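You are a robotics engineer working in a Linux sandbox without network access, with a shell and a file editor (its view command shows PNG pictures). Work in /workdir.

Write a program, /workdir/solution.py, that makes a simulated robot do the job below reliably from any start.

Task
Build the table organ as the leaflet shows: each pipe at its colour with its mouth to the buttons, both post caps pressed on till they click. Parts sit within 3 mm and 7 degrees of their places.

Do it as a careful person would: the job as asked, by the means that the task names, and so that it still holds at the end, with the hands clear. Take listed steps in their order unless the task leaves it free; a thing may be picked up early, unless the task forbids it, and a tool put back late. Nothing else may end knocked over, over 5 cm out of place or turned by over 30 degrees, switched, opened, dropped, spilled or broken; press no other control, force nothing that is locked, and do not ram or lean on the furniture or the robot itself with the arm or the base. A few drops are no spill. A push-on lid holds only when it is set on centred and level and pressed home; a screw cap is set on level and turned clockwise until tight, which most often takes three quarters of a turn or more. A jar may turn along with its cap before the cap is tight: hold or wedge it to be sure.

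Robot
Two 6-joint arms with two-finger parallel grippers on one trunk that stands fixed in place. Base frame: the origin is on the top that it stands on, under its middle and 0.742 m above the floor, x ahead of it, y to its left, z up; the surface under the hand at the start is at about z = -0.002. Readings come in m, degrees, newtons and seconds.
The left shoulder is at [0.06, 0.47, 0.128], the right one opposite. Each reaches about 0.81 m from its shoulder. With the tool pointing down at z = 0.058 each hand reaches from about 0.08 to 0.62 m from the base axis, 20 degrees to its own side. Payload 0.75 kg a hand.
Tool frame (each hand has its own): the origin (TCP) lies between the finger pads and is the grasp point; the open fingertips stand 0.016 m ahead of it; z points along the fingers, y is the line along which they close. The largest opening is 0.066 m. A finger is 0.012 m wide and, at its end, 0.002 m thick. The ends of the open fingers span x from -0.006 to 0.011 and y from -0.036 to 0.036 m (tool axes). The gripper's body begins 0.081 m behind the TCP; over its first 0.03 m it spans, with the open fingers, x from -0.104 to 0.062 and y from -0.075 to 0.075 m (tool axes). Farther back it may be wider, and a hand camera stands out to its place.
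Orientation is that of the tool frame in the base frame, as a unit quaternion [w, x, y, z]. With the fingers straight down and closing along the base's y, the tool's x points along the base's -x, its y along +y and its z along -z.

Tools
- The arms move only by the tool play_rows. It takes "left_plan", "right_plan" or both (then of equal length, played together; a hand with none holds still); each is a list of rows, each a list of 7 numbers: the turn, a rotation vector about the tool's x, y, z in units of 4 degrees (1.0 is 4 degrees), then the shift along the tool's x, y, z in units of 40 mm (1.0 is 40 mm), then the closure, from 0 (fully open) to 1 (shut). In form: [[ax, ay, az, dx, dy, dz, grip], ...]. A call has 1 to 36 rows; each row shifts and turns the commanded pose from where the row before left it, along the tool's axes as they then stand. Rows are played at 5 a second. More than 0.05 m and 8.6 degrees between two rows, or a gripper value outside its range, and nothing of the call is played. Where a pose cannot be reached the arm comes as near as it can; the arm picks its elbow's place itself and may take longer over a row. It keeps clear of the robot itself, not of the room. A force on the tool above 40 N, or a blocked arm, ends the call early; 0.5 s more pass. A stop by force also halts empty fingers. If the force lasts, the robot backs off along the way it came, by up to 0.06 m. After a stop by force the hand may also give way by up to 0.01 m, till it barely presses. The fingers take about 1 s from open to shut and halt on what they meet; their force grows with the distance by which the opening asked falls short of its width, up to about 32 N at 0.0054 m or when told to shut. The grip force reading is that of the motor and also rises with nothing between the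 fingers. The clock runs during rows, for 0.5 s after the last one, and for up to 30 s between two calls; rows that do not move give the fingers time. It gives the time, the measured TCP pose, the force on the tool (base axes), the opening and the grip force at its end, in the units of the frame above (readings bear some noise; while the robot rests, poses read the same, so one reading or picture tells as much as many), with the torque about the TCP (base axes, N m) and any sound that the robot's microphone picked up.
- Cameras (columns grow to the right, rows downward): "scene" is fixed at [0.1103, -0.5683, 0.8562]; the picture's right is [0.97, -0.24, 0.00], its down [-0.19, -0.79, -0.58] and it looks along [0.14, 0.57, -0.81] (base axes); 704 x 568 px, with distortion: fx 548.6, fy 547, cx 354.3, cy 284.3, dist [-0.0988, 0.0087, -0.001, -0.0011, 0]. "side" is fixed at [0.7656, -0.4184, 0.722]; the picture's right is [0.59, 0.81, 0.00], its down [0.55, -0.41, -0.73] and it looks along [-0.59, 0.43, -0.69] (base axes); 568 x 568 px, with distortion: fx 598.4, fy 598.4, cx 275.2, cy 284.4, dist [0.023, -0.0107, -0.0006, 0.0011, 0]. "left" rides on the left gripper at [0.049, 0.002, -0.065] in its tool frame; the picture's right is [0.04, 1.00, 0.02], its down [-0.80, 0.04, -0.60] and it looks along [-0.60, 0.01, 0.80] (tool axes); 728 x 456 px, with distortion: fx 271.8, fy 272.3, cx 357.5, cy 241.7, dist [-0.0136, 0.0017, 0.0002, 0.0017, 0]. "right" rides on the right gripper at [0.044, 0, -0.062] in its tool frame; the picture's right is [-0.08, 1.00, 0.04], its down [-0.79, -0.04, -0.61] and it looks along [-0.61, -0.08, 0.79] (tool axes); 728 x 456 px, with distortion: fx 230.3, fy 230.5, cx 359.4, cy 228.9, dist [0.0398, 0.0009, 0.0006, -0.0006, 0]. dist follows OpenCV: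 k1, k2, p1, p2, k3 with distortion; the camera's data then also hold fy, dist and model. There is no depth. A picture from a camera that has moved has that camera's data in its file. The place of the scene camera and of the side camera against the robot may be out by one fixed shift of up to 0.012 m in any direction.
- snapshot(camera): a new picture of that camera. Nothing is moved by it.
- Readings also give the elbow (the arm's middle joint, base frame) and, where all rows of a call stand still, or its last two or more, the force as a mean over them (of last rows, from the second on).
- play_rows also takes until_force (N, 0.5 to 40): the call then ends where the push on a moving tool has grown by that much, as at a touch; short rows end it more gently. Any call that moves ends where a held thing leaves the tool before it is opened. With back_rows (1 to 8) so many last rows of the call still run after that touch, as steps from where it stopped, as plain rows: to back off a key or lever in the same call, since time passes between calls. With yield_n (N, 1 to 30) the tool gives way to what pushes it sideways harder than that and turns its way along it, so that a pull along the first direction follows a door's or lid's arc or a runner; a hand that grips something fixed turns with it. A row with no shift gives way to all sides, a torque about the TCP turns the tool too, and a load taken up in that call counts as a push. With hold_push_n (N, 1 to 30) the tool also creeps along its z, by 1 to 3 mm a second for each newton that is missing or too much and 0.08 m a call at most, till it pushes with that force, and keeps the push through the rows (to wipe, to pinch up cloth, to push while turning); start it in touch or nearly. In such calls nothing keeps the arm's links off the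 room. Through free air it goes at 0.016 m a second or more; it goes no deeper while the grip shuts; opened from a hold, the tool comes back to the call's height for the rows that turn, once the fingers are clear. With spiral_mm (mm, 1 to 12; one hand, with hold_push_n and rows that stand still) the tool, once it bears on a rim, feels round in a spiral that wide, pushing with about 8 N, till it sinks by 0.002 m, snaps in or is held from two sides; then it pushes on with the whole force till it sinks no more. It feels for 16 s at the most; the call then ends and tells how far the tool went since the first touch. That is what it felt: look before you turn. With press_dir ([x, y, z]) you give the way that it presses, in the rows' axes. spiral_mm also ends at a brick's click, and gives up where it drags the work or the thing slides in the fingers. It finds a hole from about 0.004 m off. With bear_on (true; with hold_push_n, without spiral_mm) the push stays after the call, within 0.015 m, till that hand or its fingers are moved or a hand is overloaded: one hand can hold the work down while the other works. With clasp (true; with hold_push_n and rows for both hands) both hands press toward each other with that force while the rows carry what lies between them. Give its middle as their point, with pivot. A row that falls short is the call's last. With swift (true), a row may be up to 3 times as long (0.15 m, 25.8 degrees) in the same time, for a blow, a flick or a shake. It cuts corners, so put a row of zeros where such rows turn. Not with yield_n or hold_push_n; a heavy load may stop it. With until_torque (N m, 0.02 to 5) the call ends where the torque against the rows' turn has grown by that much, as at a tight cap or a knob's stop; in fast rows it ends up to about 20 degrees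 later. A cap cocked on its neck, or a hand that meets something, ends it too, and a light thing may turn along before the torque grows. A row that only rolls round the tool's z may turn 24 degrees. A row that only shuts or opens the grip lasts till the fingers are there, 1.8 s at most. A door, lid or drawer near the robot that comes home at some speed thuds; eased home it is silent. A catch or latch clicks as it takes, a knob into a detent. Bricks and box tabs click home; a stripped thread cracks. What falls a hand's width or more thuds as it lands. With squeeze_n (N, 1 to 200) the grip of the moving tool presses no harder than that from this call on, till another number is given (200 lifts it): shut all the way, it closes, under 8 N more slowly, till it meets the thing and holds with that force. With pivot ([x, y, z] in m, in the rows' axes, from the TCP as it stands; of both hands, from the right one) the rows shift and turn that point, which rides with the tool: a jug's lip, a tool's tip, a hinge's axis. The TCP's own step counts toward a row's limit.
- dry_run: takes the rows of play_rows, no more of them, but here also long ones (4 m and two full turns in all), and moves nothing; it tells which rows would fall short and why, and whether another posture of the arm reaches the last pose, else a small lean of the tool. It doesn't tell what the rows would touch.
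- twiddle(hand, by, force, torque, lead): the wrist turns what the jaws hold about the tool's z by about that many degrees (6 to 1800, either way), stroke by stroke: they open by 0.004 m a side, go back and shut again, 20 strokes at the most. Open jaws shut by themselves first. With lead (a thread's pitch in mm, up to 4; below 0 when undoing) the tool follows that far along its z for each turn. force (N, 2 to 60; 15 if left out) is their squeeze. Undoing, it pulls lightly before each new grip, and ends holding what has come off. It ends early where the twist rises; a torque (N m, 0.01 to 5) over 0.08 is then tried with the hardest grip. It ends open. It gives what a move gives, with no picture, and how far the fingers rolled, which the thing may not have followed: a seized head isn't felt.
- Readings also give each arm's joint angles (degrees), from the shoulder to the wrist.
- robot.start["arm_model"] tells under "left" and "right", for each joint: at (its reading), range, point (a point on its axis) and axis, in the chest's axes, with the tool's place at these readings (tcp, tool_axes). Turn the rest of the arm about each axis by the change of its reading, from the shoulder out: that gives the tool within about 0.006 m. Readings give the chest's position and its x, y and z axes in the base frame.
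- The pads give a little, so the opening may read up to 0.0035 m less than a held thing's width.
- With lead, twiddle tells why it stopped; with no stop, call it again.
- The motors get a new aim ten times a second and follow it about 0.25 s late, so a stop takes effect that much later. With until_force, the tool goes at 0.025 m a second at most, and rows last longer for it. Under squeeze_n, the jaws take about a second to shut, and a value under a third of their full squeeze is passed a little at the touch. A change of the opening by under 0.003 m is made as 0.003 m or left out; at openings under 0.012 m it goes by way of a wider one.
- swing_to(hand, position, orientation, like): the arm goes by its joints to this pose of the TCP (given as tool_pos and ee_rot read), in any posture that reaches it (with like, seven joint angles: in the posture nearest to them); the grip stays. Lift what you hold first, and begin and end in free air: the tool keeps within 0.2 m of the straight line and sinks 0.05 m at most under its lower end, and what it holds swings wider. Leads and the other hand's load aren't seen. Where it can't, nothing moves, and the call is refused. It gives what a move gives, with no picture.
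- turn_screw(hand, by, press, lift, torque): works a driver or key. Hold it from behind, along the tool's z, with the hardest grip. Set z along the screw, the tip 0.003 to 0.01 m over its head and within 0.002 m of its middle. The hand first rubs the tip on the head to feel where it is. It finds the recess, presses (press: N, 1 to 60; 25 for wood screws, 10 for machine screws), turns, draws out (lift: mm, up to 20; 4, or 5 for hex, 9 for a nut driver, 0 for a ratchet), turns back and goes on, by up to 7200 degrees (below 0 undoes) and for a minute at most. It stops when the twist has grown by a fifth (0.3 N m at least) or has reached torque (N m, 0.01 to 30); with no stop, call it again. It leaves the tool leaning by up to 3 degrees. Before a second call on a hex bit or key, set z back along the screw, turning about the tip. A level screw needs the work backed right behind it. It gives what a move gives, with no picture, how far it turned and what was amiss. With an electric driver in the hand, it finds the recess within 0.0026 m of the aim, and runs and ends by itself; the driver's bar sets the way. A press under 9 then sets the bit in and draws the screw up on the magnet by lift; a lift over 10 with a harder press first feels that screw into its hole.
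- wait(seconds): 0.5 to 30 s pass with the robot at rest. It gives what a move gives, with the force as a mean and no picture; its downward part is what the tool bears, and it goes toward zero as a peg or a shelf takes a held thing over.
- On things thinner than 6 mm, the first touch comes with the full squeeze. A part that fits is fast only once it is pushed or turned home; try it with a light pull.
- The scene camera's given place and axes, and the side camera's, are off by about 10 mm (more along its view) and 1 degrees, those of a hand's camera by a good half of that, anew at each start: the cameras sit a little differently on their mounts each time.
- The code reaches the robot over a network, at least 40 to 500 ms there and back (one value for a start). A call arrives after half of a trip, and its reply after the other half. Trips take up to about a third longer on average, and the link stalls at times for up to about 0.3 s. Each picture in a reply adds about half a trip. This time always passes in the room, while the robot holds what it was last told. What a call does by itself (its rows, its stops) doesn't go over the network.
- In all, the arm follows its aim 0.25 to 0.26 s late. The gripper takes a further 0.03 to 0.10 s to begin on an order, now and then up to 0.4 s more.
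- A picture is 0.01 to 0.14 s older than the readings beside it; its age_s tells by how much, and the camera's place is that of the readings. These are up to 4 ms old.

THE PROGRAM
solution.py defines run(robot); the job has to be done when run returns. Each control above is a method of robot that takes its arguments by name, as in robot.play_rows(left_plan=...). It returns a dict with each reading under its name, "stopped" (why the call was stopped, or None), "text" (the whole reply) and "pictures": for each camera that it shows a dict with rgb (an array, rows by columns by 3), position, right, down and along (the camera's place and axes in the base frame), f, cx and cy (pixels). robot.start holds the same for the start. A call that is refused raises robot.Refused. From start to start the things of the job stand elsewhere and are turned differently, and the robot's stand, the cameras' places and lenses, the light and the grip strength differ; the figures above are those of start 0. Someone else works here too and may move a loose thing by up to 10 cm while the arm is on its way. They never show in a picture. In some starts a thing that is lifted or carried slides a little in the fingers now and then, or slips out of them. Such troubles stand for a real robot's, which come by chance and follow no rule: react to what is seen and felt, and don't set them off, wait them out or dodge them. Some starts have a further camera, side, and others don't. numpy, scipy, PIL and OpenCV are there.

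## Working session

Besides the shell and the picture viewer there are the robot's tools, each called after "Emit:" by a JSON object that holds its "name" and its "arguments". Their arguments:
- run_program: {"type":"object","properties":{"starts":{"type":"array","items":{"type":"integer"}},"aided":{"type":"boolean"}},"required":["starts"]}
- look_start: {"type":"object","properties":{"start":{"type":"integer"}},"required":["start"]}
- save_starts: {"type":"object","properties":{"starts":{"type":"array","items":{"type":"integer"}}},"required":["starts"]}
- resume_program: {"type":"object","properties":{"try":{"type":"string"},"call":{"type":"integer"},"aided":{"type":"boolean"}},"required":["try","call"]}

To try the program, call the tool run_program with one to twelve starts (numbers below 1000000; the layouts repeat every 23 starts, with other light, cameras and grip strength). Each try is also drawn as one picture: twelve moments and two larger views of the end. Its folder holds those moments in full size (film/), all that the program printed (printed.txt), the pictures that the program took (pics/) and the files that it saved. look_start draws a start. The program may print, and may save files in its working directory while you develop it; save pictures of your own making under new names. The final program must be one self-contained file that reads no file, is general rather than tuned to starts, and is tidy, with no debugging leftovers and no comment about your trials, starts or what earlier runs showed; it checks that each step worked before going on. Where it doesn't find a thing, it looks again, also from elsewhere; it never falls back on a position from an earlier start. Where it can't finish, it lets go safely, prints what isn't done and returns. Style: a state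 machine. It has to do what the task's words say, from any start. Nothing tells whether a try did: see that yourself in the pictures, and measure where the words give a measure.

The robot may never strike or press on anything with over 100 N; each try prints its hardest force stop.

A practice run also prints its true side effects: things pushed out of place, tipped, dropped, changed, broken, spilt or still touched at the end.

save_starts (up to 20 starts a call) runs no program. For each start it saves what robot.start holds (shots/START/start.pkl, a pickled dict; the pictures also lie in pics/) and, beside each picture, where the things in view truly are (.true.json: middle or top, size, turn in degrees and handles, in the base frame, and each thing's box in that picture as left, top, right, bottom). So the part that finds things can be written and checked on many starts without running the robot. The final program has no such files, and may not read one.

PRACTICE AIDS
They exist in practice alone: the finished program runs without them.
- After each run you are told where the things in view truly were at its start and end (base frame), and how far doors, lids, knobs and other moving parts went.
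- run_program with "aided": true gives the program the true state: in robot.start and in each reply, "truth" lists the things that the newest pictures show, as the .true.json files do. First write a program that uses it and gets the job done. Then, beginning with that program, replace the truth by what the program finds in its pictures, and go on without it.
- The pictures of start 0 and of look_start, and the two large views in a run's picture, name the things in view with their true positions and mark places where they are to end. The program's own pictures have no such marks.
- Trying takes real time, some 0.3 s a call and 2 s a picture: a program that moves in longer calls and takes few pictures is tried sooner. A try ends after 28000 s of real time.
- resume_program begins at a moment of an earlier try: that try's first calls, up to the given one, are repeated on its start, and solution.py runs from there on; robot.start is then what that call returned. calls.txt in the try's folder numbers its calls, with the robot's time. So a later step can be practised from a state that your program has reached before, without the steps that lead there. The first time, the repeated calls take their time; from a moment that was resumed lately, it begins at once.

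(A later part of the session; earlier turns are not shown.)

```bash
cd /workdir && cat src/10_geometry.py src/20_arm.py
```

```text
"""Builds the table organ in the leaflet's order: rack, post caps, pipes, buttons.

The arms first calibrate themselves on the holes of the wind chest. Each part is then
found by the hand cameras, picked up, handed over where that is needed, measured in the
fingers, set in its seat and checked. Lengths are in mm, angles in radians.
"""
import heapq
import itertools
from contextlib import suppress
from functools import cached_property, lru_cache

import cv2
import numpy as np
from numpy.linalg import inv as inverse
from scipy.optimize import least_squares, linear_sum_assignment
from scipy.spatial import ConvexHull

DEG = np.pi / 180
X, Y, Z = np.eye(3)


class Setback(Exception):
    """A step did not work out."""


class NoWay(Setback):
    """No motion was found for a step, so nothing has moved."""


# ---------------------------------------------------------------- poses and solids

def norm(v):
    return np.sqrt(np.square(v).sum(-1))


def unit(v):
    return v / np.maximum(norm(v), 1e-9)[..., None]


def heading(azimuth, elevation=0.0):
    flat = np.cos(elevation)
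    return np.array([flat * np.cos(azimuth), flat * np.sin(azimuth), np.sin(elevation)])


def pose(place=(0, 0, 0), axes=np.eye(3)):
    result = np.eye(4)
    result[:3, :3], result[:3, 3] = axes, place
    return result


def turn(vector):
    return pose(axes=cv2.Rodrigues(np.array(vector, float))[0])


def turn_of(frame):
    return cv2.Rodrigues(frame[:3, :3].copy())[0].ravel()


def carry(frame, points):
    return np.asarray(points, float) @ frame[:3, :3].T + frame[:3, 3]


def about(point, vector):
    return pose(point) @ turn(vector) @ pose(-point)


def twist(vector):
    return pose(vector[:3]) @ turn(vector[3:])


def twist_of(frame):
    return np.r_[frame[:3, 3], turn_of(frame)]


def leeway(shift, degrees):
    """The six spreads of a twist."""
    return np.r_[shift * np.ones(3), degrees * np.full(3, DEG)]


def aligned(frame, target):
    """A frame at the target's place, turned by the least that gives it the target's z axis."""
    axis = np.cross(frame[:3, 2], target[:3, 2])
    swing = turn(unit(axis) * np.arctan2(norm(axis), frame[:3, 2] @ target[:3, 2]))
    return pose(target[:3, 3], (swing @ frame)[:3, :3])


def levelled(frame, upright):
    """A round thing's frame, spun about its z axis to lie square to the floor or to an upright frame."""
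    axis = frame[:3, 2]
    if axis[2] > 0.9:
        return aligned(upright, frame)
    return pose(frame[:3, 3], spin_z(np.arctan2(axis[1], axis[0])) @ spin_y(np.arccos(max(axis[2], -1))))


def between(first, last, share):
    """The pose that lies a share of the straight way from first to last."""
    step = inverse(first) @ last
    return first @ pose(share * step[:3, 3]) @ turn(share * turn_of(step))


def taper(z0, x0, y0, z1, x1, y1):
    """A solid, as its eight corners, between two rectangles that are level in z."""
    return np.array([(x, y, z) for z, xs, ys in ((z0, x0, y0), (z1, x1, y1))
                     for y in ys for x in xs], float)


def box(xs, ys, zs):
    return taper(zs[0], xs, ys, zs[1], xs, ys)


def column(half, zs):
    return box((-half, half), (-half, half), zs)


def skin(solid, spacing):
    """Points spread over the faces of a solid."""
    corners = solid.reshape(2, 2, 2, 3)
    steps = [np.linspace(0, 1, int(norm(np.diff(corners, axis=n)).max() / spacing) + 2) for n in range(3)]
    grid = np.einsum("ai,bj,ck,abcx->ijkx", *[np.array([1 - s, s]) for s in steps], corners)
    outside = np.ones(grid.shape[:3], bool)
    outside[1:-1, 1:-1, 1:-1] = False
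    return grid[outside]


class Obstacles:
    """Convex solids, asked for their distance from points and for what they hide."""

    FACES = np.array([(0, 2, 3, 1), (4, 5, 7, 6), (0, 1, 5, 4), (2, 6, 7, 3), (0, 4, 6, 2), (1, 3, 7, 5)])

    def __init__(self, solids):
        solids = np.array(solids)
        quads = solids[:, self.FACES].transpose(2, 1, 0, 3)
        normals = unit(np.cross(quads[2] - quads[0], quads[3] - quads[1]))
        middles = quads.mean(0)
        normals *= np.sign(((middles - solids.mean(1)) * normals).sum(-1))[..., None]
        self.normals = normals.reshape(-1, 3).astype(np.float32)
        self.levels = (normals * middles).sum(-1).reshape(-1, 1).astype(np.float32)

    def heights(self, points):
        over = self.normals @ points.T.astype(np.float32) - self.levels
        return over.reshape(6, len(self.levels) // 6, len(points))

    def gaps(self, points):
        return self.heights(points).max(0).min(0)

    def hide(self, eye, points, swell=0.0):
        return pierced(self.heights(eye[None]) - swell, self.heights(points) - swell).any(0)


def pierced(start, end):
    """Whether lines pass through a convex solid, by the heights of their ends over its faces."""
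    fall = start - end
    fall[fall == 0] = 1e-6
    crossing = start / fall
    enter = np.where(fall > 0, crossing, 0).max(0)
    leave = np.where(fall < 0, crossing, 1).min(0)
    return np.maximum(enter, 0) < np.minimum(leave, 1)
# ---------------------------------------------------------------- the arms

UPPER_ARM = np.array([59.55, 0.0, 300.0])
FOREARM, HAND = 300.0, 199.8
WIDEST = 66.0
PAD, TIP = np.array([2.0, 0.0, 12.0]), np.array([2.0, 0.0, 16.0])
GRIP_PLAY = leeway((3, 2, 3), (2, 5, 2))
JOINT_LOW = np.array([-165, -90, 22, -166, 14, -168]) * DEG
JOINT_HIGH = np.array([165, 66, 160, 166, 121, 168]) * DEG
USUAL_SAG = np.array([0, 0.115, 0.115, 0.45, 0.4, 0]) * DEG
USUAL_FRICTION = np.array([0.32, 0.24, 0.22, 0.1, 0.1, 0.25]) * DEG
LOAD_FRICTION = np.array([0, 0.055, 0.055, 0, 0, 0]) * DEG
HAND_SOLIDS = np.array([box((-37, 31), (-76, 76), (-112, -78)), box((-113, -62), (-27, 27), (-138, -88)),
                        box((-62, -36), (-14, 14), (-132, -108)), column(38, (-228, -112))])
UPPER_ARM_SOLID = taper(0, (-45, 45), (-45, 45), 330, (-35, 95), (-45, 45))
FOREARM_SOLID = column(38, (-20, 300))
HAND_SKIN = np.vstack([skin(solid, 24) for solid in HAND_SOLIDS])
FOREARM_SKIN = skin(FOREARM_SOLID, 45)


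def spin_z(angle):
    c, s = np.cos(angle), np.sin(angle)
    return np.array([[c, -s, 0], [s, c, 0], [0, 0, 1]])


def spin_y(angle):
    c, s = np.cos(angle), np.sin(angle)
    return np.array([[c, 0, s], [0, 1, 0], [-s, 0, c]])


def finger_solids(opening, levels=(16, -40, -50, -80)):
    """Both fingers in the tool frame, cut into slices at these levels of z."""
    table = np.array([(-80, -22, 24, 6, 29), (-50, -28, 33, 5, 29), (-40, -23, 26, 4.5, 26.5), (16, -4.5, 8.5, 0, 2)])

    def section(z, side):
        x0, x1, inner, outer = (np.interp(z, table[:, 0], table[:, n]) for n in range(1, 5))
        return z, (x0, x1), (side * (opening / 2 + inner), side * (opening / 2 + outer))

    return np.array([taper(*section(a, side), *section(b, side))
                     for side in (-1, 1) for a, b in zip(levels, levels[1:])])


@lru_cache(None)
def finger_skin(opening):
    slices = finger_solids(opening, (16, 6, -6, -22, -40, -50, -80))
    points = np.vstack([skin(solid, 9 - 0.2 * solid[:, 2].mean()) for solid in slices])
    return np.unique(points.round(3), axis=0)


class Arm:
    """One arm: its kinematics with the calibrated joint offsets, and its soft, sticking drive."""

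    def __init__(self, link, side):
        self.link, self.side = link, side
        self.sign = 1 if side == "left" else -1
        self.shoulder = np.array([60.0, self.sign * 470.0, 128.0])
        self.senses = np.array([-self.sign, 1, 1, -self.sign, 1, -self.sign])
        self.offsets, self.mount_error = np.zeros(6), np.zeros(6)
        self.sag, self.friction = USUAL_SAG.copy(), USUAL_FRICTION.copy()
        self.lags, self.residual, self.drag = [], np.zeros(6), np.zeros(6)
        self.command, self.in_step = self.read_tool, False
        self.grip, self.load, self.palette = 0.0, None, {"dark": [(35, 32, 28)]}
        picture = link.picture(side)
        self.mount = inverse(self.read_tool) @ camera_pose(picture)
        edges = np.array([(15, 15), np.array(picture["rgb"].shape[1::-1]) - 15])
        self.field = (edges - (picture["cx"], picture["cy"])) / picture["f"]
        x, y, z = self.mount[:3, 3]
        self.camera_solid = box((24, x + 17), (y - 11, y + 11), (-92, z + 4))
        self.camera_skin = skin(self.camera_solid, 16)

    @property
    def read_joints(self):
        return np.delete(self.link.state[self.side + "_joint angles"], 2) * self.senses * DEG

    @property
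    def read_tool(self):
        w, *vector = self.link.state[self.side + "_ee_rot"]
        vector = np.array(vector)
        told = turn(2 * np.arctan2(norm(vector), w) * unit(vector))
        axes = between(told, self.forward(self.read_joints), 0.4)[:3, :3]
        return pose(1000 * np.array(self.link.state[self.side + "_tool_pos"]), axes)

    @property
    def opening(self):
        return 1000 * self.link.state[self.side + "_opening"]

    @property
    def tool(self):
        return self.correction(self.read_joints) @ self.read_tool

    @property
    def joints(self):
        coarse = self.read_joints + self.offsets
        fine = self.solve(self.tool)
        return fine if fine is not None and np.abs(fine - coarse).max() < DEG else coarse

    @property
    def cargo(self):
        """Points on the load, in the tool frame."""
        return carry(self.load.place, self.load.shape.skin) if self.load else None

    @property
    def mount_fix(self):
        return twist(self.mount_error)

    def correction(self, read_joints):
        return self.forward(read_joints + self.offsets) @ inverse(self.forward(read_joints))

    def frames(self, q):
        """The frames of upper arm, forearm and tool."""
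        upper = spin_z(q[0]) @ spin_y(q[1])
        elbow = self.shoulder + upper @ UPPER_ARM
        fore = upper @ spin_y(q[2]) @ spin_z(q[3])
        hand = fore @ spin_y(q[4]) @ spin_z(q[5])
        tip = elbow + FOREARM * fore[:, 2] + HAND * hand[:, 2]
        return pose(self.shoulder, upper), pose(elbow, fore), pose(tip, hand)

    def forward(self, q):
        return self.frames(q)[2]

    def solve(self, tool):
        """Joint angles for a tool pose, elbow up and wrist not flipped; None if too far."""
        wrist = tool[:3, 3] - HAND * tool[:3, 2] - self.shoulder
        upper, crook = norm(UPPER_ARM), np.arctan2(UPPER_ARM[0], UPPER_ARM[2])
        cosine = (wrist @ wrist - upper ** 2 - FOREARM ** 2) / (2 * upper * FOREARM)
        if abs(cosine) > 1:
            return None
        waist, bend = np.arctan2(wrist[1], wrist[0]), np.arccos(cosine)
        lean = np.arctan2(norm(wrist[:2]), wrist[2]) - np.arctan2(FOREARM * np.sin(bend), upper + FOREARM * cosine)
        m = (spin_z(waist) @ spin_y(lean + bend)).T @ tool[:3, :3]
        return np.array([waist, lean - crook, bend + crook, np.arctan2(m[1, 2], m[0, 2]),
                         np.arctan2(norm(m[:2, 2]), m[2, 2]), np.arctan2(m[2, 1], -m[2, 0])])

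    def reach(self, tool, reserve=0.0):
        q = self.solve(tool)
        inside = q is not None and np.all(q > JOINT_LOW + reserve) and np.all(q < JOINT_HIGH - reserve)
        return q if inside else None

    def posture(self, tool):
        q = self.reach(tool, -4 * DEG)
        if q is None:
            raise NoWay(f"the {self.side} arm cannot reach there")
        return q

    def hand_solids(self, opening):
        return np.concatenate([finger_solids(opening), HAND_SOLIDS, [self.camera_solid]])

    def solids(self, q=None, opening=None):
        upper, fore, tool = self.frames(self.joints if q is None else q)
        return [*carry(tool, self.hand_solids(opening or self.opening)),
                carry(fore, FOREARM_SOLID), carry(upper, UPPER_ARM_SOLID)]

    def hand_gap(self, tool, opening, obstacles):
        """The room around the hand; its body is to keep farther off than its fingertips."""
        points = np.vstack([finger_skin(round(opening)), HAND_SKIN, self.camera_skin])
        return (obstacles.gaps(carry(tool, points)) - np.clip(-0.13 * points[:, 2], 0, 10)).min()

    def gap(self, q, opening, obstacles, cargo=None):
        """The room around hand, forearm and cargo."""
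        _, fore, tool = self.frames(q)
        room = min(self.hand_gap(tool, opening, obstacles), obstacles.gaps(carry(fore, FOREARM_SKIN)).min() - 10)
        if q[4] > 85 * DEG:
            front = HAND_SKIN[HAND_SKIN[:, 2] > -140]
            if norm(carry(inverse(fore) @ tool, front)[:, :2]).min() < 25:
                return -5.0
        return room if cargo is None else min(room, obstacles.gaps(carry(tool, cargo)).min())

    def share_seen(self, q, points, obstacles):
        """The share of these points that the hand's camera would see in a posture."""
        tool = self.forward(q)
        camera = tool @ self.mount @ self.mount_fix
        local = carry(inverse(camera), points)
        flat = local[:, :2] / np.maximum(local[:, 2:], 1)
        fingers = Obstacles(carry(tool, finger_solids(WIDEST)))
        hidden = obstacles.hide(camera[:3, 3], points, -0.5) | fingers.hide(camera[:3, 3], points, 2)
        return np.mean(np.all((flat > self.field[0]) & (flat < self.field[1]), 1) & ~hidden)

    def weight_torques(self, q, push=0.0):
        """The joints' torques from the arm's weight and from a downward force at the fingertips."""
        upper, fore, tool = self.frames(q)
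        elbow, wrist = fore[:3, 3], tool[:3, 3] - HAND * tool[:3, 2]
        places = np.array([self.shoulder + 0.68 * (elbow - self.shoulder), (elbow + wrist) / 2,
                           carry(tool, (-9, 0, -110)), carry(tool, PAD)])
        weights = np.array([7.8, 10.9, 10.9, push])
        pitch_axis = fore[:3, 1]
        joints = ((self.shoulder, Z, 0), (self.shoulder, upper[:3, 1], 0), (elbow, upper[:3, 1], 1),
                  (wrist, fore[:3, 2], 2), (wrist, pitch_axis, 2), (wrist, tool[:3, 2], 2))
        levers = [(weights[n:] @ (places[n:] - point), axis) for point, axis, n in joints]
        return np.array([lever[0] * axis[1] - lever[1] * axis[0] for lever, axis in levers]) / 1000

    def lag(self, torques):
        """How far the joints rest from their command under these torques, dragged as they are."""
        return self.sag * torques - (self.friction + LOAD_FRICTION * np.abs(torques)) * self.drag

    def aim(self, q, push=0.0):
        """The command under which the joints rest at q and bear down as if with a further weight."""
        return self.forward(q - self.offsets - self.lag(self.weight_torques(q, -push)) - self.residual)

    def learn(self, fresh):
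        """Takes the present lag behind the command into the model of sag and friction."""
        q, asked = self.joints, self.solve(self.command)
        if asked is None or np.abs(q - self.offsets - asked).max() > 5 * DEG:
            self.lose_step()
            raise Setback(f"the {self.side} arm did not follow")
        lag, torques = q - self.offsets - asked, self.weight_torques(q)
        if fresh:
            self.lags.append((torques, -self.drag, lag + LOAD_FRICTION * np.abs(torques) * self.drag))
            for n, (loads, drags, lags) in enumerate(np.array(self.lags).T):
                terms = np.vstack([np.c_[loads, drags], np.diag([2.0, 1.5])])
                sums = np.r_[lags, 2.0 * USUAL_SAG[n], 1.5 * USUAL_FRICTION[n]]
                self.sag[n], self.friction[n] = np.linalg.lstsq(terms, sums, rcond=None)[0]
        self.residual = np.clip(lag - self.lag(torques), -DEG, DEG)

    def anchor(self):
        """Gives the command outright, since rows only add to a command that is not told back."""
        command = self.command if self.in_step else self.aim(self.joints)
        vector = turn_of(command)
        half = norm(vector) / 2
        self.link.call("swing_to", hand=self.side, position=(command[:3, 3] / 1000).tolist(),
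                       orientation=np.r_[np.cos(half), np.sin(half) * unit(vector)].tolist(),
                       like=list(self.link.state[self.side + "_joint angles"]))
        self.command, self.in_step = command, True

    def lose_step(self):
        self.in_step, self.drag, self.residual = False, np.zeros(6), np.zeros(6)

    def play(self, commands):
        if not self.in_step:
            self.anchor()
        rows = []
        for command in commands:
            first, whole = self.command, inverse(self.command) @ command
            count = int(max(norm(whole[:3, 3]) / 49, norm(turn_of(whole)) / (8.5 * DEG))) + 1
            for n in range(count):
                following = between(first, command, (n + 1) / count)
                step, self.command = inverse(self.command) @ following, following
                rows.append(np.r_[turn_of(step) / (4 * DEG), step[:3, 3] / 40, self.grip].round(6).tolist())
            self.command = command
        for n in range(0, len(rows), 36):
            stopped = self.link.call("play_rows", **{self.side + "_plan": rows[n:n + 36]})
            if stopped:
                self.lose_step()
                raise Setback(f"the {self.side} arm was stopped: {stopped}")

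    def follow(self, path):
        """Plays a path of joint angles, a row each, with sag and friction made up for."""
        if not self.in_step:
            self.anchor()
        commands = []
        for before, q in zip(path, path[1:]):
            self.drag = np.clip(self.drag + (q - before) / (0.05 * DEG), -1, 1)
            commands.append(self.aim(q))
        self.play(commands)

    def travel(self, corners):
        """Goes through free air along straight lines in joint space."""
        path = np.vstack([np.linspace(a, b, int(np.abs(b - a).max() / (3 * DEG)) + 2)
                          for a, b in zip(corners, corners[1:])])
        tools = [self.forward(q) for q in path]
        steps = [inverse(a) @ b for a, b in zip(tools, tools[1:])]
        efforts = [max(norm(step[:3, 3]) / 42, norm(turn_of(step)) / (7.8 * DEG), np.abs(change).max() / (10 * DEG))
                   for step, change in zip(steps, np.diff(path, axis=0))]
        clock = np.r_[0, np.cumsum(efforts)]
        times = clock[-1] * eased(clock[-1])
        self.residual = np.zeros(6)
        self.follow(np.array([np.interp(times, clock, joint) for joint in path.T]).T)
        self.anchor()
        self.learn(fresh=True)

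    def line(self, goal, pace=10.0, free=True):
        """Goes straight to a tool pose at a pace in mm a row; free tells that it ends out of touch."""
        start = self.tool
        step = inverse(start) @ goal
        rows = max(norm(step[:3, 3]) / pace, norm(turn_of(step)) / (4 * DEG))
        path = [self.solve(between(start, goal, share)) for share in eased(rows)]
        if any(q is None for q in path) or np.abs(np.diff(path, axis=0)).max() > 40 * DEG:
            raise NoWay(f"the {self.side} arm cannot go straight there")
        self.follow(path)
        if free:
            self.learn(fresh=norm(step[:3, 3]) > 15)

    def feel(self):
        """Lets the held part sink, feeling round for the way in where it bears on a rim; tells whether it clicked."""
        clicks = self.link.clicks
        self.link.call("play_rows", **{self.side + "_plan": [[0] * 6 + [self.grip]] * 3},
                       hold_push_n=2, spiral_mm=4, press_dir=(-self.tool[2, :3]).tolist())
        self.lose_step()
        self.anchor()
        return self.link.clicks > clicks

    def press(self, most):
        """Presses straight down, ever harder up to a force, till a click is heard; tells whether it was."""
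        q, clicks, push = self.joints, self.link.clicks, 15.0
        while self.link.clicks == clicks and self.link.state[self.side + "_force"][2] < most and push < 4 * most:
            push += 7
            self.play([self.aim(q, push - short) for short in (4, 0, 0)])
        self.play([self.aim(q, push * share) for share in (0.8, 0.6, 0.4, 0.2, 0.05, 0.05)])
        return self.link.clicks > clicks

    def set_fingers(self, opening):
        grip = float(np.clip(1 - opening / WIDEST, 0, 1))
        if grip != self.grip:
            if not self.in_step:
                self.anchor()
            self.grip = grip
            self.play([self.command] * 2)


def eased(rows):
    """Shares of a way, one for each row, that takes so many rows at full pace and ends gently."""
    paces = [0.7, 0.3] if rows < 0.7 else [0.5] + [1.0] * int(rows - 0.35) + [0.55, 0.22, 0.08]
    return np.r_[0, np.cumsum(paces)] / np.sum(paces)


def camera_pose(picture):
    u, _, v = np.linalg.svd(np.array([picture["right"], picture["down"], picture["along"]], float).T)
    return pose(1000 * np.array(picture["position"]), u @ v)


class Link:
    """The connection to the robot; it keeps the newest readings."""

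    def __init__(self, robot):
        self.robot, self.state, self.clicks = robot, robot.start, 0

    def call(self, control, **arguments):
        """Runs a control and returns why it was stopped or refused, else None."""
        try:
            self.state = getattr(self.robot, control)(**arguments)
        except self.robot.Refused as refusal:
            return str(refusal)
        self.clicks += any(sound in str(self.state.get("heard")) for sound in ("click", "snap"))
        return self.state["stopped"]

    def picture(self, camera):
        return self.robot.snapshot(camera=camera)["pictures"][camera]
```

```bash
cd /workdir && cat src/30_kit.py src/40_paths.py
```

```text
# ---------------------------------------------------------------- the kit
# Sizes are nominal and are multiplied by the scale that is measured on the chest. The chest
# frame lies on its top in the middle of the pipe row, with the buttons toward -x.

SLOTS = (3.5 - np.arange(8)) * 29.0
BUTTON_ROW, STRIP_ROW, POST_Y = -70.0, -38.0, 137.0
POST_SHOULDER, PIN_TOP, RACK_THICKNESS, MAT_LEVEL = 55.0, 74.7, 9.0, -44.0
RACK_TOP = POST_SHOULDER + RACK_THICKNESS
POCKETS = [(34, side * y) for side in (-1, 1) for y in (210, 265, 320, 375)]
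FOOT, MOUTH, BAND, TOE_DEPTH, STEM_DEPTH = 24.5, 44.2, 12.0, 12.0, 15.2
SLACKS = (20, 12, 6)
STRIP = skin(box((STRIP_ROW - 11, STRIP_ROW + 11), (-122, 122), (0, 1)), 25)
CHEST_HOLES = np.array([(x, y, 0) for x in (0, BUTTON_ROW) for y in SLOTS])
PIPES = {"red": (189.0, (190, 45, 45)), "orange": (170.0, (225, 120, 50)), "yellow": (156.0, (230, 195, 60)),
         "green": (147.5, (75, 150, 75)), "teal": (134.0, (55, 160, 160)), "blue": (123.0, (60, 95, 185)),
         "purple": (112.0, (125, 75, 165)), "white": (106.5, (230, 230, 225))}


def lathe(profile, sides=32):
    """The rings of corners of a turned piece, from its (radius, height) pairs."""
    angles = np.arange(sides) * 2 * np.pi / sides
    return np.array([[(r * np.cos(a), r * np.sin(a), z) for a in angles] for r, z in profile])


def block(half_x, half_y, bottom, top):
    rings = lathe([(0, bottom), (2 ** 0.5, bottom), (2 ** 0.5, top), (0, top)], 4)
    return rings @ spin_z(np.pi / 4) * (half_x, half_y, 1)


def edge(a, b, facing, other_facing):
    """Samples (point, direction, normals of the two faces) of a straight edge."""
    count = int(max(norm(b - a) ** 0.7, 1))
    return [(a + (b - a) * (n + 1) / (count + 1), unit(b - a), facing, other_facing) for n in range(count)]


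def edges_of(rings):
    ahead, samples = np.roll(rings, -1, 1), []
    facings = unit(np.cross(ahead[1:] - rings[:-1], rings[1:] - ahead[:-1]))
    for m, n in np.ndindex(facings.shape[:2]):
        for end, other in ((rings[m + 1, n], facings[m, n - 1]), (ahead[m, n], facings[max(m - 1, 0), n])):
            if facings[m, n] @ other < 0.9999:
                samples += edge(rings[m, n], end, facings[m, n], other)
    return samples


def mark(corners, facing):
    """Samples of a line drawn on a face."""
    corners = np.array(corners, float)
    return [sample for a, b in zip(corners, corners[1:]) for sample in edge(a, b, facing, facing)]


def square_mark(middle, half_u, half_v, facing):
    signs = ((-1, -1), (1, -1), (1, 1), (-1, 1), (-1, -1))
    return mark([np.array(middle) + a * half_u + b * half_v for a, b in signs], facing)


def round_mark(middle, radius, facing=Z):
    ring = lathe([(radius * 1.02, 0)], 16)[0] + middle
    return mark([*ring, ring[0]], facing)


class Shape:
    """How a thing looks (pieces, of which the first is convex, and marks) and which room it takes."""

    def __init__(self, scale, pieces, marks, solids, width):
        samples = np.array(marks + [sample for piece in pieces for sample in edges_of(piece)])
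        self.points, self.ways, self.facings = scale * samples[:, 0], samples[:, 1], samples[:, 2:]
        bend = self.facings.prod(1).sum(1)
        self.sharp = (bend < 0.3) | (bend > 0.99999)
        self.faces = np.unique(ConvexHull(np.vstack(pieces[0])).equations.round(5), axis=0) * (1, 1, 1, scale)
        self.corners = scale * np.vstack([np.vstack(piece) for piece in pieces])
        self.solids = scale * np.array(solids)
        self.skin = np.vstack([skin(solid, 12) for solid in self.solids])
        self.width = scale * width
        self.length = self.solids[..., 2].max()
        self.middle = Z * self.length / 2

    def edges(self, frame, eye):
        """Points on the edges that show from the eye, and the edges' directions there."""
        eye = carry(inverse(frame), eye)
        fronts = (np.einsum("nfx,nx->nf", self.facings, unit(eye - self.points)) > 0.12 * self.sharp[:, None]).sum(1)
        shown = np.flatnonzero((fronts == 1) | (fronts == 2) & self.sharp)
        start, end = (self.faces[:, :3] @ points.T + self.faces[:, 3:] + 0.3
                      for points in (eye[None], self.points[shown]))
        shown = shown[~pierced(start, end)]
        return carry(frame, self.points[shown]), self.ways[shown] @ frame[:3, :3].T


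def chest_shape(scale):
    body, marks = block(85.5, 152.3, MAT_LEVEL, 0) - 8.4 * X, []
    for y in SLOTS:
        marks += round_mark((0, y, 0), 4.5) + round_mark((BUTTON_ROW, y, 0), 3.25)
    for y in (*(SLOTS - 12.85), *(SLOTS + 12.85), -120, 120):
        marks += mark([(STRIP_ROW - 7, y, 0), (STRIP_ROW + 7, y, 0)], Z)
    post = lathe([(8.7, 0), (8.7, 4), (5.9, 11), (7.15, 48), (8.1, POST_SHOULDER), (3.8, POST_SHOULDER),
                  (3.8, PIN_TOP - 1), (2.8, PIN_TOP), (0, PIN_TOP)])
    return Shape(scale, [body, post + POST_Y * Y, post - POST_Y * Y], marks, FIXTURES[2:3], 171)


def rack_shape(scale):
    plate, marks = block(22, 150, 0, RACK_THICKNESS), []
    for y in SLOTS:
        marks += square_mark((0, y, RACK_THICKNESS), 10.4 * X, 10.4 * Y, Z)
    for y in (-POST_Y, POST_Y):
        marks += round_mark((0, y, RACK_THICKNESS), 4.25)
    return Shape(scale, [plate], marks, [box((-22, 22), (-150, 150), (0, RACK_THICKNESS))], 44)


def pipe_shape(scale, length):
    marks = square_mark(length * Z, 6.8 * X, 6.8 * Y, Z)
    marks += square_mark((-10, 0, MOUTH), 6.7 * Y, 2.3 * Z, -X)
    marks += square_mark((-10, 0, MOUTH - 6.2), 8 * Y, 2.85 * Z, -X)
    for facing in (X, Y, -X, -Y):
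        middle, along = 10 * facing + (length - BAND) * Z, 10 * np.cross(Z, facing)
        marks += mark([middle - along, middle + along], facing)
    foot = lathe([(0, 0), (2.5, 0), (3.85, 1.5), (3.85, 12.2), (6.3, FOOT)])
    solids = [column(10, (FOOT, length)), column(4.5, (0, FOOT))]
    return Shape(scale, [block(10, 10, FOOT, length), foot], marks, solids, 20)


def cap_shape(scale):
    dome = lathe([(0, 0), (8.6, 0), (8.6, 14.5), (7.0, 19), (3.5, 22.2), (0, 23.4)])
    return Shape(scale, [dome], round_mark((0, 0, 0), 4, -Z), [column(8, (0, 22.3))], 17.2)


def button_shape(scale):
    head = lathe([(0, 24), (9, 24), (9, 36), (7.5, 37.7), (0, 38)])
    stem = lathe([(0, 0), (2, 0), (2.9, 1), (2.9, 24)])
    return Shape(scale, [head, stem], [], [column(8.5, (24, 38)), column(2.9, (0, 24))], 18)


class Part:
    """A part of the kit. Its place is given in its carrier's tool frame, or else in the base frame.

    Its badge is the middle of the piece that has its colour. The fingers open ajar to leave it in
    its seat. A fit with more support than sure shows it beyond doubt.
    """

    def __init__(self, kind, colour, shape, badge):
        self.kind, self.colour, self.shape, self.badge = kind, colour, shape, badge * Z
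        self.name, self.round = f"{colour} {kind}", kind in ("cap", "button")
        self.place = self.first_place = self.carrier = self.seat = self.hinge = None
        self.votes, self.clues, self.slack, self.tried = np.zeros(4), {}, SLACKS[0], []
        self.ajar, self.sure = shape.width + 9, 0.6 if kind == "button" else 0.53

    @property
    def holder(self):
        return self.carrier.tool if self.carrier else np.eye(4)

    @property
    def pose(self):
        return self.holder @ self.place

    @pose.setter
    def pose(self, frame):
        self.place = inverse(self.holder) @ frame

    @property
    def middle(self):
        return carry(self.pose, self.shape.middle)

    @property
    def solids(self):
        return [] if self.place is None else list(carry(self.pose, self.shape.solids))

    @property
    def opening(self):
        """How far the fingers open to take it."""
        return min(self.shape.width + self.slack, WIDEST)

    @property
    def play(self):
        return GRIP_PLAY if self.carrier else leeway(2.5, 3)

    def pass_to(self, carrier):
        frame = self.pose
        if self.carrier:
            self.carrier.load = None
        if carrier:
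            carrier.load = self
        self.carrier = carrier
        self.pose = frame
        self.first_place = self.place
        self.loosen()

    def loosen(self):
        """Forgets how well the place was known, as is due after every touch."""
        self.hinge = PAD if self.carrier else self.middle
        self.clues = {"before": (self.place, np.diag(self.play ** -2))}

    def take_clue(self, source, frame, covariance):
        """Sets the place to the best of what each source has last told of it."""
        seen, hinge = inverse(self.holder) @ frame, pose(self.hinge)
        self.clues[source] = (aligned(self.place, seen) if self.round else seen), np.linalg.inv(covariance)
        pull = sum(firmness @ twist_of(inverse(hinge) @ place @ inverse(self.place) @ hinge)
                   for place, firmness in self.clues.values())
        self.place = hinge @ twist(self.covariance @ pull) @ inverse(hinge) @ self.place

    @property
    def covariance(self):
        return np.linalg.inv(sum(firmness for _, firmness in self.clues.values()))

    def doubt(self, point):
        """The level way along which a point of the part is least known, as long as its spread."""
        lever = carry(self.place, point) - self.hinge
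        motion = self.holder[:2, :3] @ np.c_[np.eye(3), np.cross(np.eye(3), lever).T]
        variances, ways = np.linalg.eigh(motion @ self.covariance @ motion.T)
        return np.r_[np.sqrt(variances[1]) * ways[:, 1], 0]

    def heed_votes(self):
        """Turns the frame so that the face most likely to bear the mouth is toward -x; tells if it had to."""
        face = self.votes.argmax()
        spin = turn(face * np.pi / 2 * Z)
        self.place, self.votes = self.place @ spin, np.roll(self.votes, -face)
        if self.carrier:
            self.first_place = self.first_place @ spin
        self.clues = {source: (place @ spin, firmness) for source, (place, firmness) in self.clues.items()}
        return face > 0

    def turns(self):
        """The turns about its axis under which it stays the same."""
        count = {"pipe": 1, "rack": 2}.get(self.kind, 24)
        return [turn(2 * np.pi * n / count * Z) for n in range(count)]


class Seat:
    """Where a part belongs. Its leading point engages at the entry height; it is free at the clear height."""

    def __init__(self, scene, kind, name, place, entry, lead=0.0):
        self.scene, self.kind, self.name, self.place = scene, kind, name, pose(scene.scale * np.array(place))
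        self.part, self.home, self.steps = None, kind != "cap", 0
        self.entry, self.lead = scene.scale * entry, scene.scale * lead * Z
        self.clear = self.entry + self.lead[2] + 24
        self.landmark = scene.parts[0] if kind in ("cap", "pipe") else scene.wind_chest

    @property
    def frame(self):
        return self.scene.chest @ self.place

    @property
    def done(self):
        return bool(self.part) and self.home

    @property
    def store(self):
        """About where the loose parts on this side of the chest lie."""
        return self.scene.at(-120, np.sign(self.place[1, 3]) * 300, 0)

    def suits(self, part):
        return part.kind == self.kind and (self.kind != "pipe" or part.name == self.name)

    def remoteness(self, part):
        """Ranks the loose parts: first one that blocks the seat, last one that is yet to be found."""
        if part.place is None:
            return 400
        return 0 if norm(part.middle - self.frame[:3, 3]) < 45 else norm(part.middle - self.store)

    def height(self, part):
        return (part.pose - self.frame)[2, 3]

    def takes(self, part):
        """Whether a part is where it belongs or, while it is held, so far in that it may be let go."""
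        error = inverse(self.frame) @ (aligned(self.frame, part.pose) if part.round else part.pose)
        angle = min(norm(turn_of(error @ symmetry)) for symmetry in part.turns())
        ends = part.shape.corners if self.kind == "rack" else self.lead
        rise, aside = np.max((carry(error, ends) - ends)[..., 2]), norm((carry(error, self.lead) - self.lead)[:2])
        held, free = {"rack": (4, 2.5), "cap": (5, 4), "pipe": (5, 2.5), "button": (7, 2.5)}[self.kind]
        return -4 < rise < (held if part.carrier else free) and aside < 3 and angle < 7 * DEG


def kit_seats(scene, colours):
    """The seats in the leaflet's order."""
    seats = [Seat(scene, "rack", "rack", (0, 0, POST_SHOULDER), PIN_TOP - POST_SHOULDER)]
    seats += [Seat(scene, "cap", f"{side} cap", (0, y, RACK_TOP), PIN_TOP - RACK_TOP)
              for side, y in (("left", POST_Y), ("right", -POST_Y))]
    seats += [Seat(scene, "pipe", f"{colours[n]} pipe", (0, SLOTS[n], -TOE_DEPTH), RACK_TOP + TOE_DEPTH - FOOT, FOOT)
              for n in (3, 2, 1, 0, 4, 5, 6, 7)]
    return seats + [Seat(scene, "button", f"button {n + 1}", (BUTTON_ROW, SLOTS[n], -STEM_DEPTH), STEM_DEPTH)
                    for n in (3, 2, 1, 0, 4, 5, 6, 7)]


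def kit_parts(scale):
    cap, button = cap_shape(scale), button_shape(scale)
    parts = [Part("rack", "dark", rack_shape(scale), 0)]
    parts += [Part("pipe", colour, pipe_shape(scale, length), scale * (length - 5))
              for colour, (length, _) in PIPES.items()]
    parts += [Part("cap", "brass", cap, scale * 10) for _ in range(2)]
    return parts + [Part("button", "white", button, scale * 31) for _ in SLOTS]


def kit_fixtures():
    """What stands fixed about the chest, in its frame; table, mat and chest come first."""
    floor = MAT_LEVEL
    solids = [box((-900, 900), (-1200, 1200), (-400, floor - 8)), box((-216, 103), (-419, 419), (-90, floor)),
              box((-94, 77), (-152.4, 152.4), (-90, 0))]
    solids += [box((14, 54), (side * 188, side * 400), (-90, floor + 40)) for side in (-1, 1)]
    solids += [box((-92, -60), (side * 188, side * 400), (-90, floor + 14)) for side in (-1, 1)]
    solids += [box((34, 82), (-110, 110), (0, 36)), taper(-60, (112, 400), (-320, 320), 400, (280, 400), (-320, 320))]
    for side in (-1, 1):
        solids += [column(4.5, (0, POST_SHOULDER)) + side * POST_Y * Y, column(3, (0, PIN_TOP)) + side * POST_Y * Y,
                   box((-198, -134), (side * 54, side * 62), (-90, floor + 8))]
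    return np.array(solids)


FIXTURES = kit_fixtures()


def robot_fixtures():
    solids = [column(55, (-20, 110)), column(25, (0, 1200))]
    for side in (-1, 1):
        solids += [box((-150, 165), (side * 365, side * 575), (-20, 12)), column(75, (0, 175)) + (60, side * 470, 0)]
    return solids


class Scene:
    """All that is known of the work place."""

    def __init__(self, arms):
        self.arms, self.parts, self.wind_chest = arms, [], None
        self.chest, self.scale, self.unknown_pockets = None, 1.0, POCKETS

    def furnish(self):
        """Sets up the kit at the measured scale."""
        self.parts, self.wind_chest = kit_parts(self.scale), Part("chest", "brown", chest_shape(self.scale), 0)
        self.wind_chest.place = self.chest

    def shift(self, motion):
        """Moves the kit's board with all that is on it."""
        self.chest = motion @ self.chest
        for part in (self.wind_chest, *self.parts):
            if part.place is not None and not part.carrier:
                part.place = motion @ part.place

    def at(self, *place):
        return carry(self.chest, self.scale * np.array(place))

    def other(self, arm):
        return self.arms[arm is self.arms[0]]

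    def fixtures(self):
        if self.chest is None:
            return [column(2000, (-100, 130)), *robot_fixtures()]
        return [*carry(self.chest, self.scale * FIXTURES), *robot_fixtures()]

    def solids(self, without=()):
        return self.fixtures() + [solid for part in self.parts if part not in without for solid in part.solids]

    def keep_out(self):
        """Room in which things may stand that have not been seen."""
        if self.chest is None:
            return []
        zones = [box((-260, 600), (side * 570, side * 900), (-90, 130)) for side in (-1, 1)]
        zones += [box((x - 25, x + 25), (y - 15, y + 15), (-90, 148)) for x, y in self.unknown_pockets]
        return list(carry(self.chest, self.scale * np.array(zones)))

    def tick_off_pockets(self):
        """A pocket stays unknown only as long as it may hold a pipe that has not been found."""
        found = [part.middle for part in self.parts if part.kind == "pipe" and part.place is not None]
        self.unknown_pockets = [(x, y) for x, y in self.unknown_pockets if len(found) < len(PIPES)
                                and all(norm((middle - self.at(x, y, 0))[:2]) > 25 for middle in found)]

    def obstacles(self, arm):
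        """What an arm has to keep clear of."""
        return Obstacles(self.solids([arm.load]) + self.keep_out() + self.other(arm).solids())

    def lift(self, part):
        """How far a part has to be raised to come free."""
        points, others = carry(part.pose, part.shape.skin), Obstacles(self.solids([part]))
        return next((rise for rise in (0, 35, 60, 80) if others.gaps(points + rise * Z).min() > 10), 95)

    def covers(self, part):
        """Whether something overhangs a part."""
        points = carry(part.pose, part.shape.skin)
        top = points[points[:, 2] > points[:, 2].max() - 8] + 10 * Z
        return Obstacles(self.solids([part])).hide(top[0] + 3000 * Z, top).any()

    def bears(self, part, frame):
        """Whether a part can rest in this pose; a small one cannot deep in the ground unless there is a hole."""
        corners = carry(frame, part.shape.corners)
        at_hole = norm((self.at(*CHEST_HOLES) - frame[:3, 3])[:, :2]).min() < 8
        return not part.round or self.ground(corners).min() - corners[:, 2].min() < (35 if at_hole else 14)

    def badges_like(self, part):
        gold = {"yellow", "brass"}
        return [carry(other.pose, other.badge) for other in self.parts if other is not part and other.place is not None
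                and (other.colour == part.colour or {other.colour, part.colour} == gold)]

    def ground(self, points):
        """The height of the table, the mat or the chest under these points."""
        flat = carry(inverse(self.chest), points)[..., None, :2] / self.scale
        low, high = FIXTURES[:3].min(1), FIXTURES[:3].max(1)
        under = np.all((low[:, :2] < flat) & (flat < high[:, :2]), -1)
        return self.chest[2, 3] + self.scale * np.where(under, high[:, 2], high[0, 2]).max(-1)
# ---------------------------------------------------------------- paths and viewpoints

LEVERS = np.array([450, 450, 350, 150, 200, 110])


def span(a, b):
    """About how far the arm's parts go between two postures."""
    return norm((a - b) * LEVERS)


def way_out(arm, q, obstacles, margin):
    """Postures that draw the load straight out of a tight place; q alone if there are none."""
    tool, least = arm.forward(q), arm.gap(q, arm.opening, obstacles, arm.cargo) - 2
    for way in (-X, Z, X, Y, -Y):
        postures = []
        for distance in range(0, 180, 15):
            onward = arm.reach(tool @ pose(distance * arm.load.place[:3, :3] @ way), -4 * DEG)
            if onward is None or span(onward, (postures or [q])[-1]) > 120:
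                break
            postures.append(onward)
            gap = arm.gap(onward, arm.opening, obstacles, arm.cargo)
            if gap >= margin:
                return postures
            if gap < least:
                break
    return [q]


def find_route(arm, start, goal, obstacles, margin, rng):
    """Corners of a joint path that keeps the margin, save where its ends themselves do not."""
    opening, cargo = arm.opening, arm.cargo
    ends = [(q, arm.gap(q, opening, obstacles, cargo) - 1.5) for q in (start, goal)]

    def free(q):
        needed = min(margin, *(gap + 0.12 * span(q, end) for end, gap in ends))
        return arm.gap(q, opening, obstacles, cargo) >= needed

    def clear(a, b):
        count = int(span(a, b) / 14) + 2
        order = sorted(range(1, count), key=lambda n: -(n & -n))
        return all(free(a + (b - a) * n / count) for n in order)

    def shortened(corners):
        for n in range(len(corners) - 1, 1, -1):
            if clear(corners[0], corners[n]):
                return corners[:1] + shortened(corners[n:])
        return corners[:1] + shortened(corners[1:]) if corners else []

    if clear(start, goal):
        return [start, goal]
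    trees = [[start]], [[goal]]
    for attempt in range(500):
        side = attempt % 2
        if attempt < 60:
            way = unit(Z + attempt / 60 * rng.normal(size=3)) * rng.uniform(40, 170)
            q = arm.solve(pose(way) @ arm.forward(ends[side][0]))
        else:
            q = start + (goal - start) * rng.uniform(-0.1, 1.1, 6)
            q += rng.normal((0, -15, 0, 0, 0, 0), 10 + attempt / 25) * DEG
        if q is None:
            continue
        q = np.clip(q, JOINT_LOW, JOINT_HIGH)
        if not free(q):
            continue
        branches = [next((branch for branch in sorted(tree, key=lambda b: span(b[-1], q))[:3]
                          if clear(branch[-1], q)), None) for tree in trees]
        if all(branches):
            return shortened(branches[0] + [q] + branches[1][::-1])
        for tree, branch in zip(trees, branches):
            if branch:
                tree.append(branch + [q])
    return None


def viewpoints(arm, target, direction, distance, squint=19 * DEG):
    """Postures in which the hand's camera sees a target, past the fingers, from a direction."""
    toward = spin_z(np.arctan2(direction[1], direction[0])) @ spin_y(np.pi + np.arccos(direction[2]))
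    for roll in np.arange(0, 360, 30) * DEG:
        axes = toward @ spin_z(roll) @ spin_y(squint)
        q = arm.reach(pose(target + distance * direction - axes @ arm.mount[:3, 3], axes), 2 * DEG)
        if q is not None:
            yield q


def hand_down(place, azimuth=0.0, pitch=0.0):
    """A tool pose whose fingers point down, and by the pitch toward the azimuth."""
    return pose(place, spin_z(azimuth) @ spin_y(np.pi - pitch))
```

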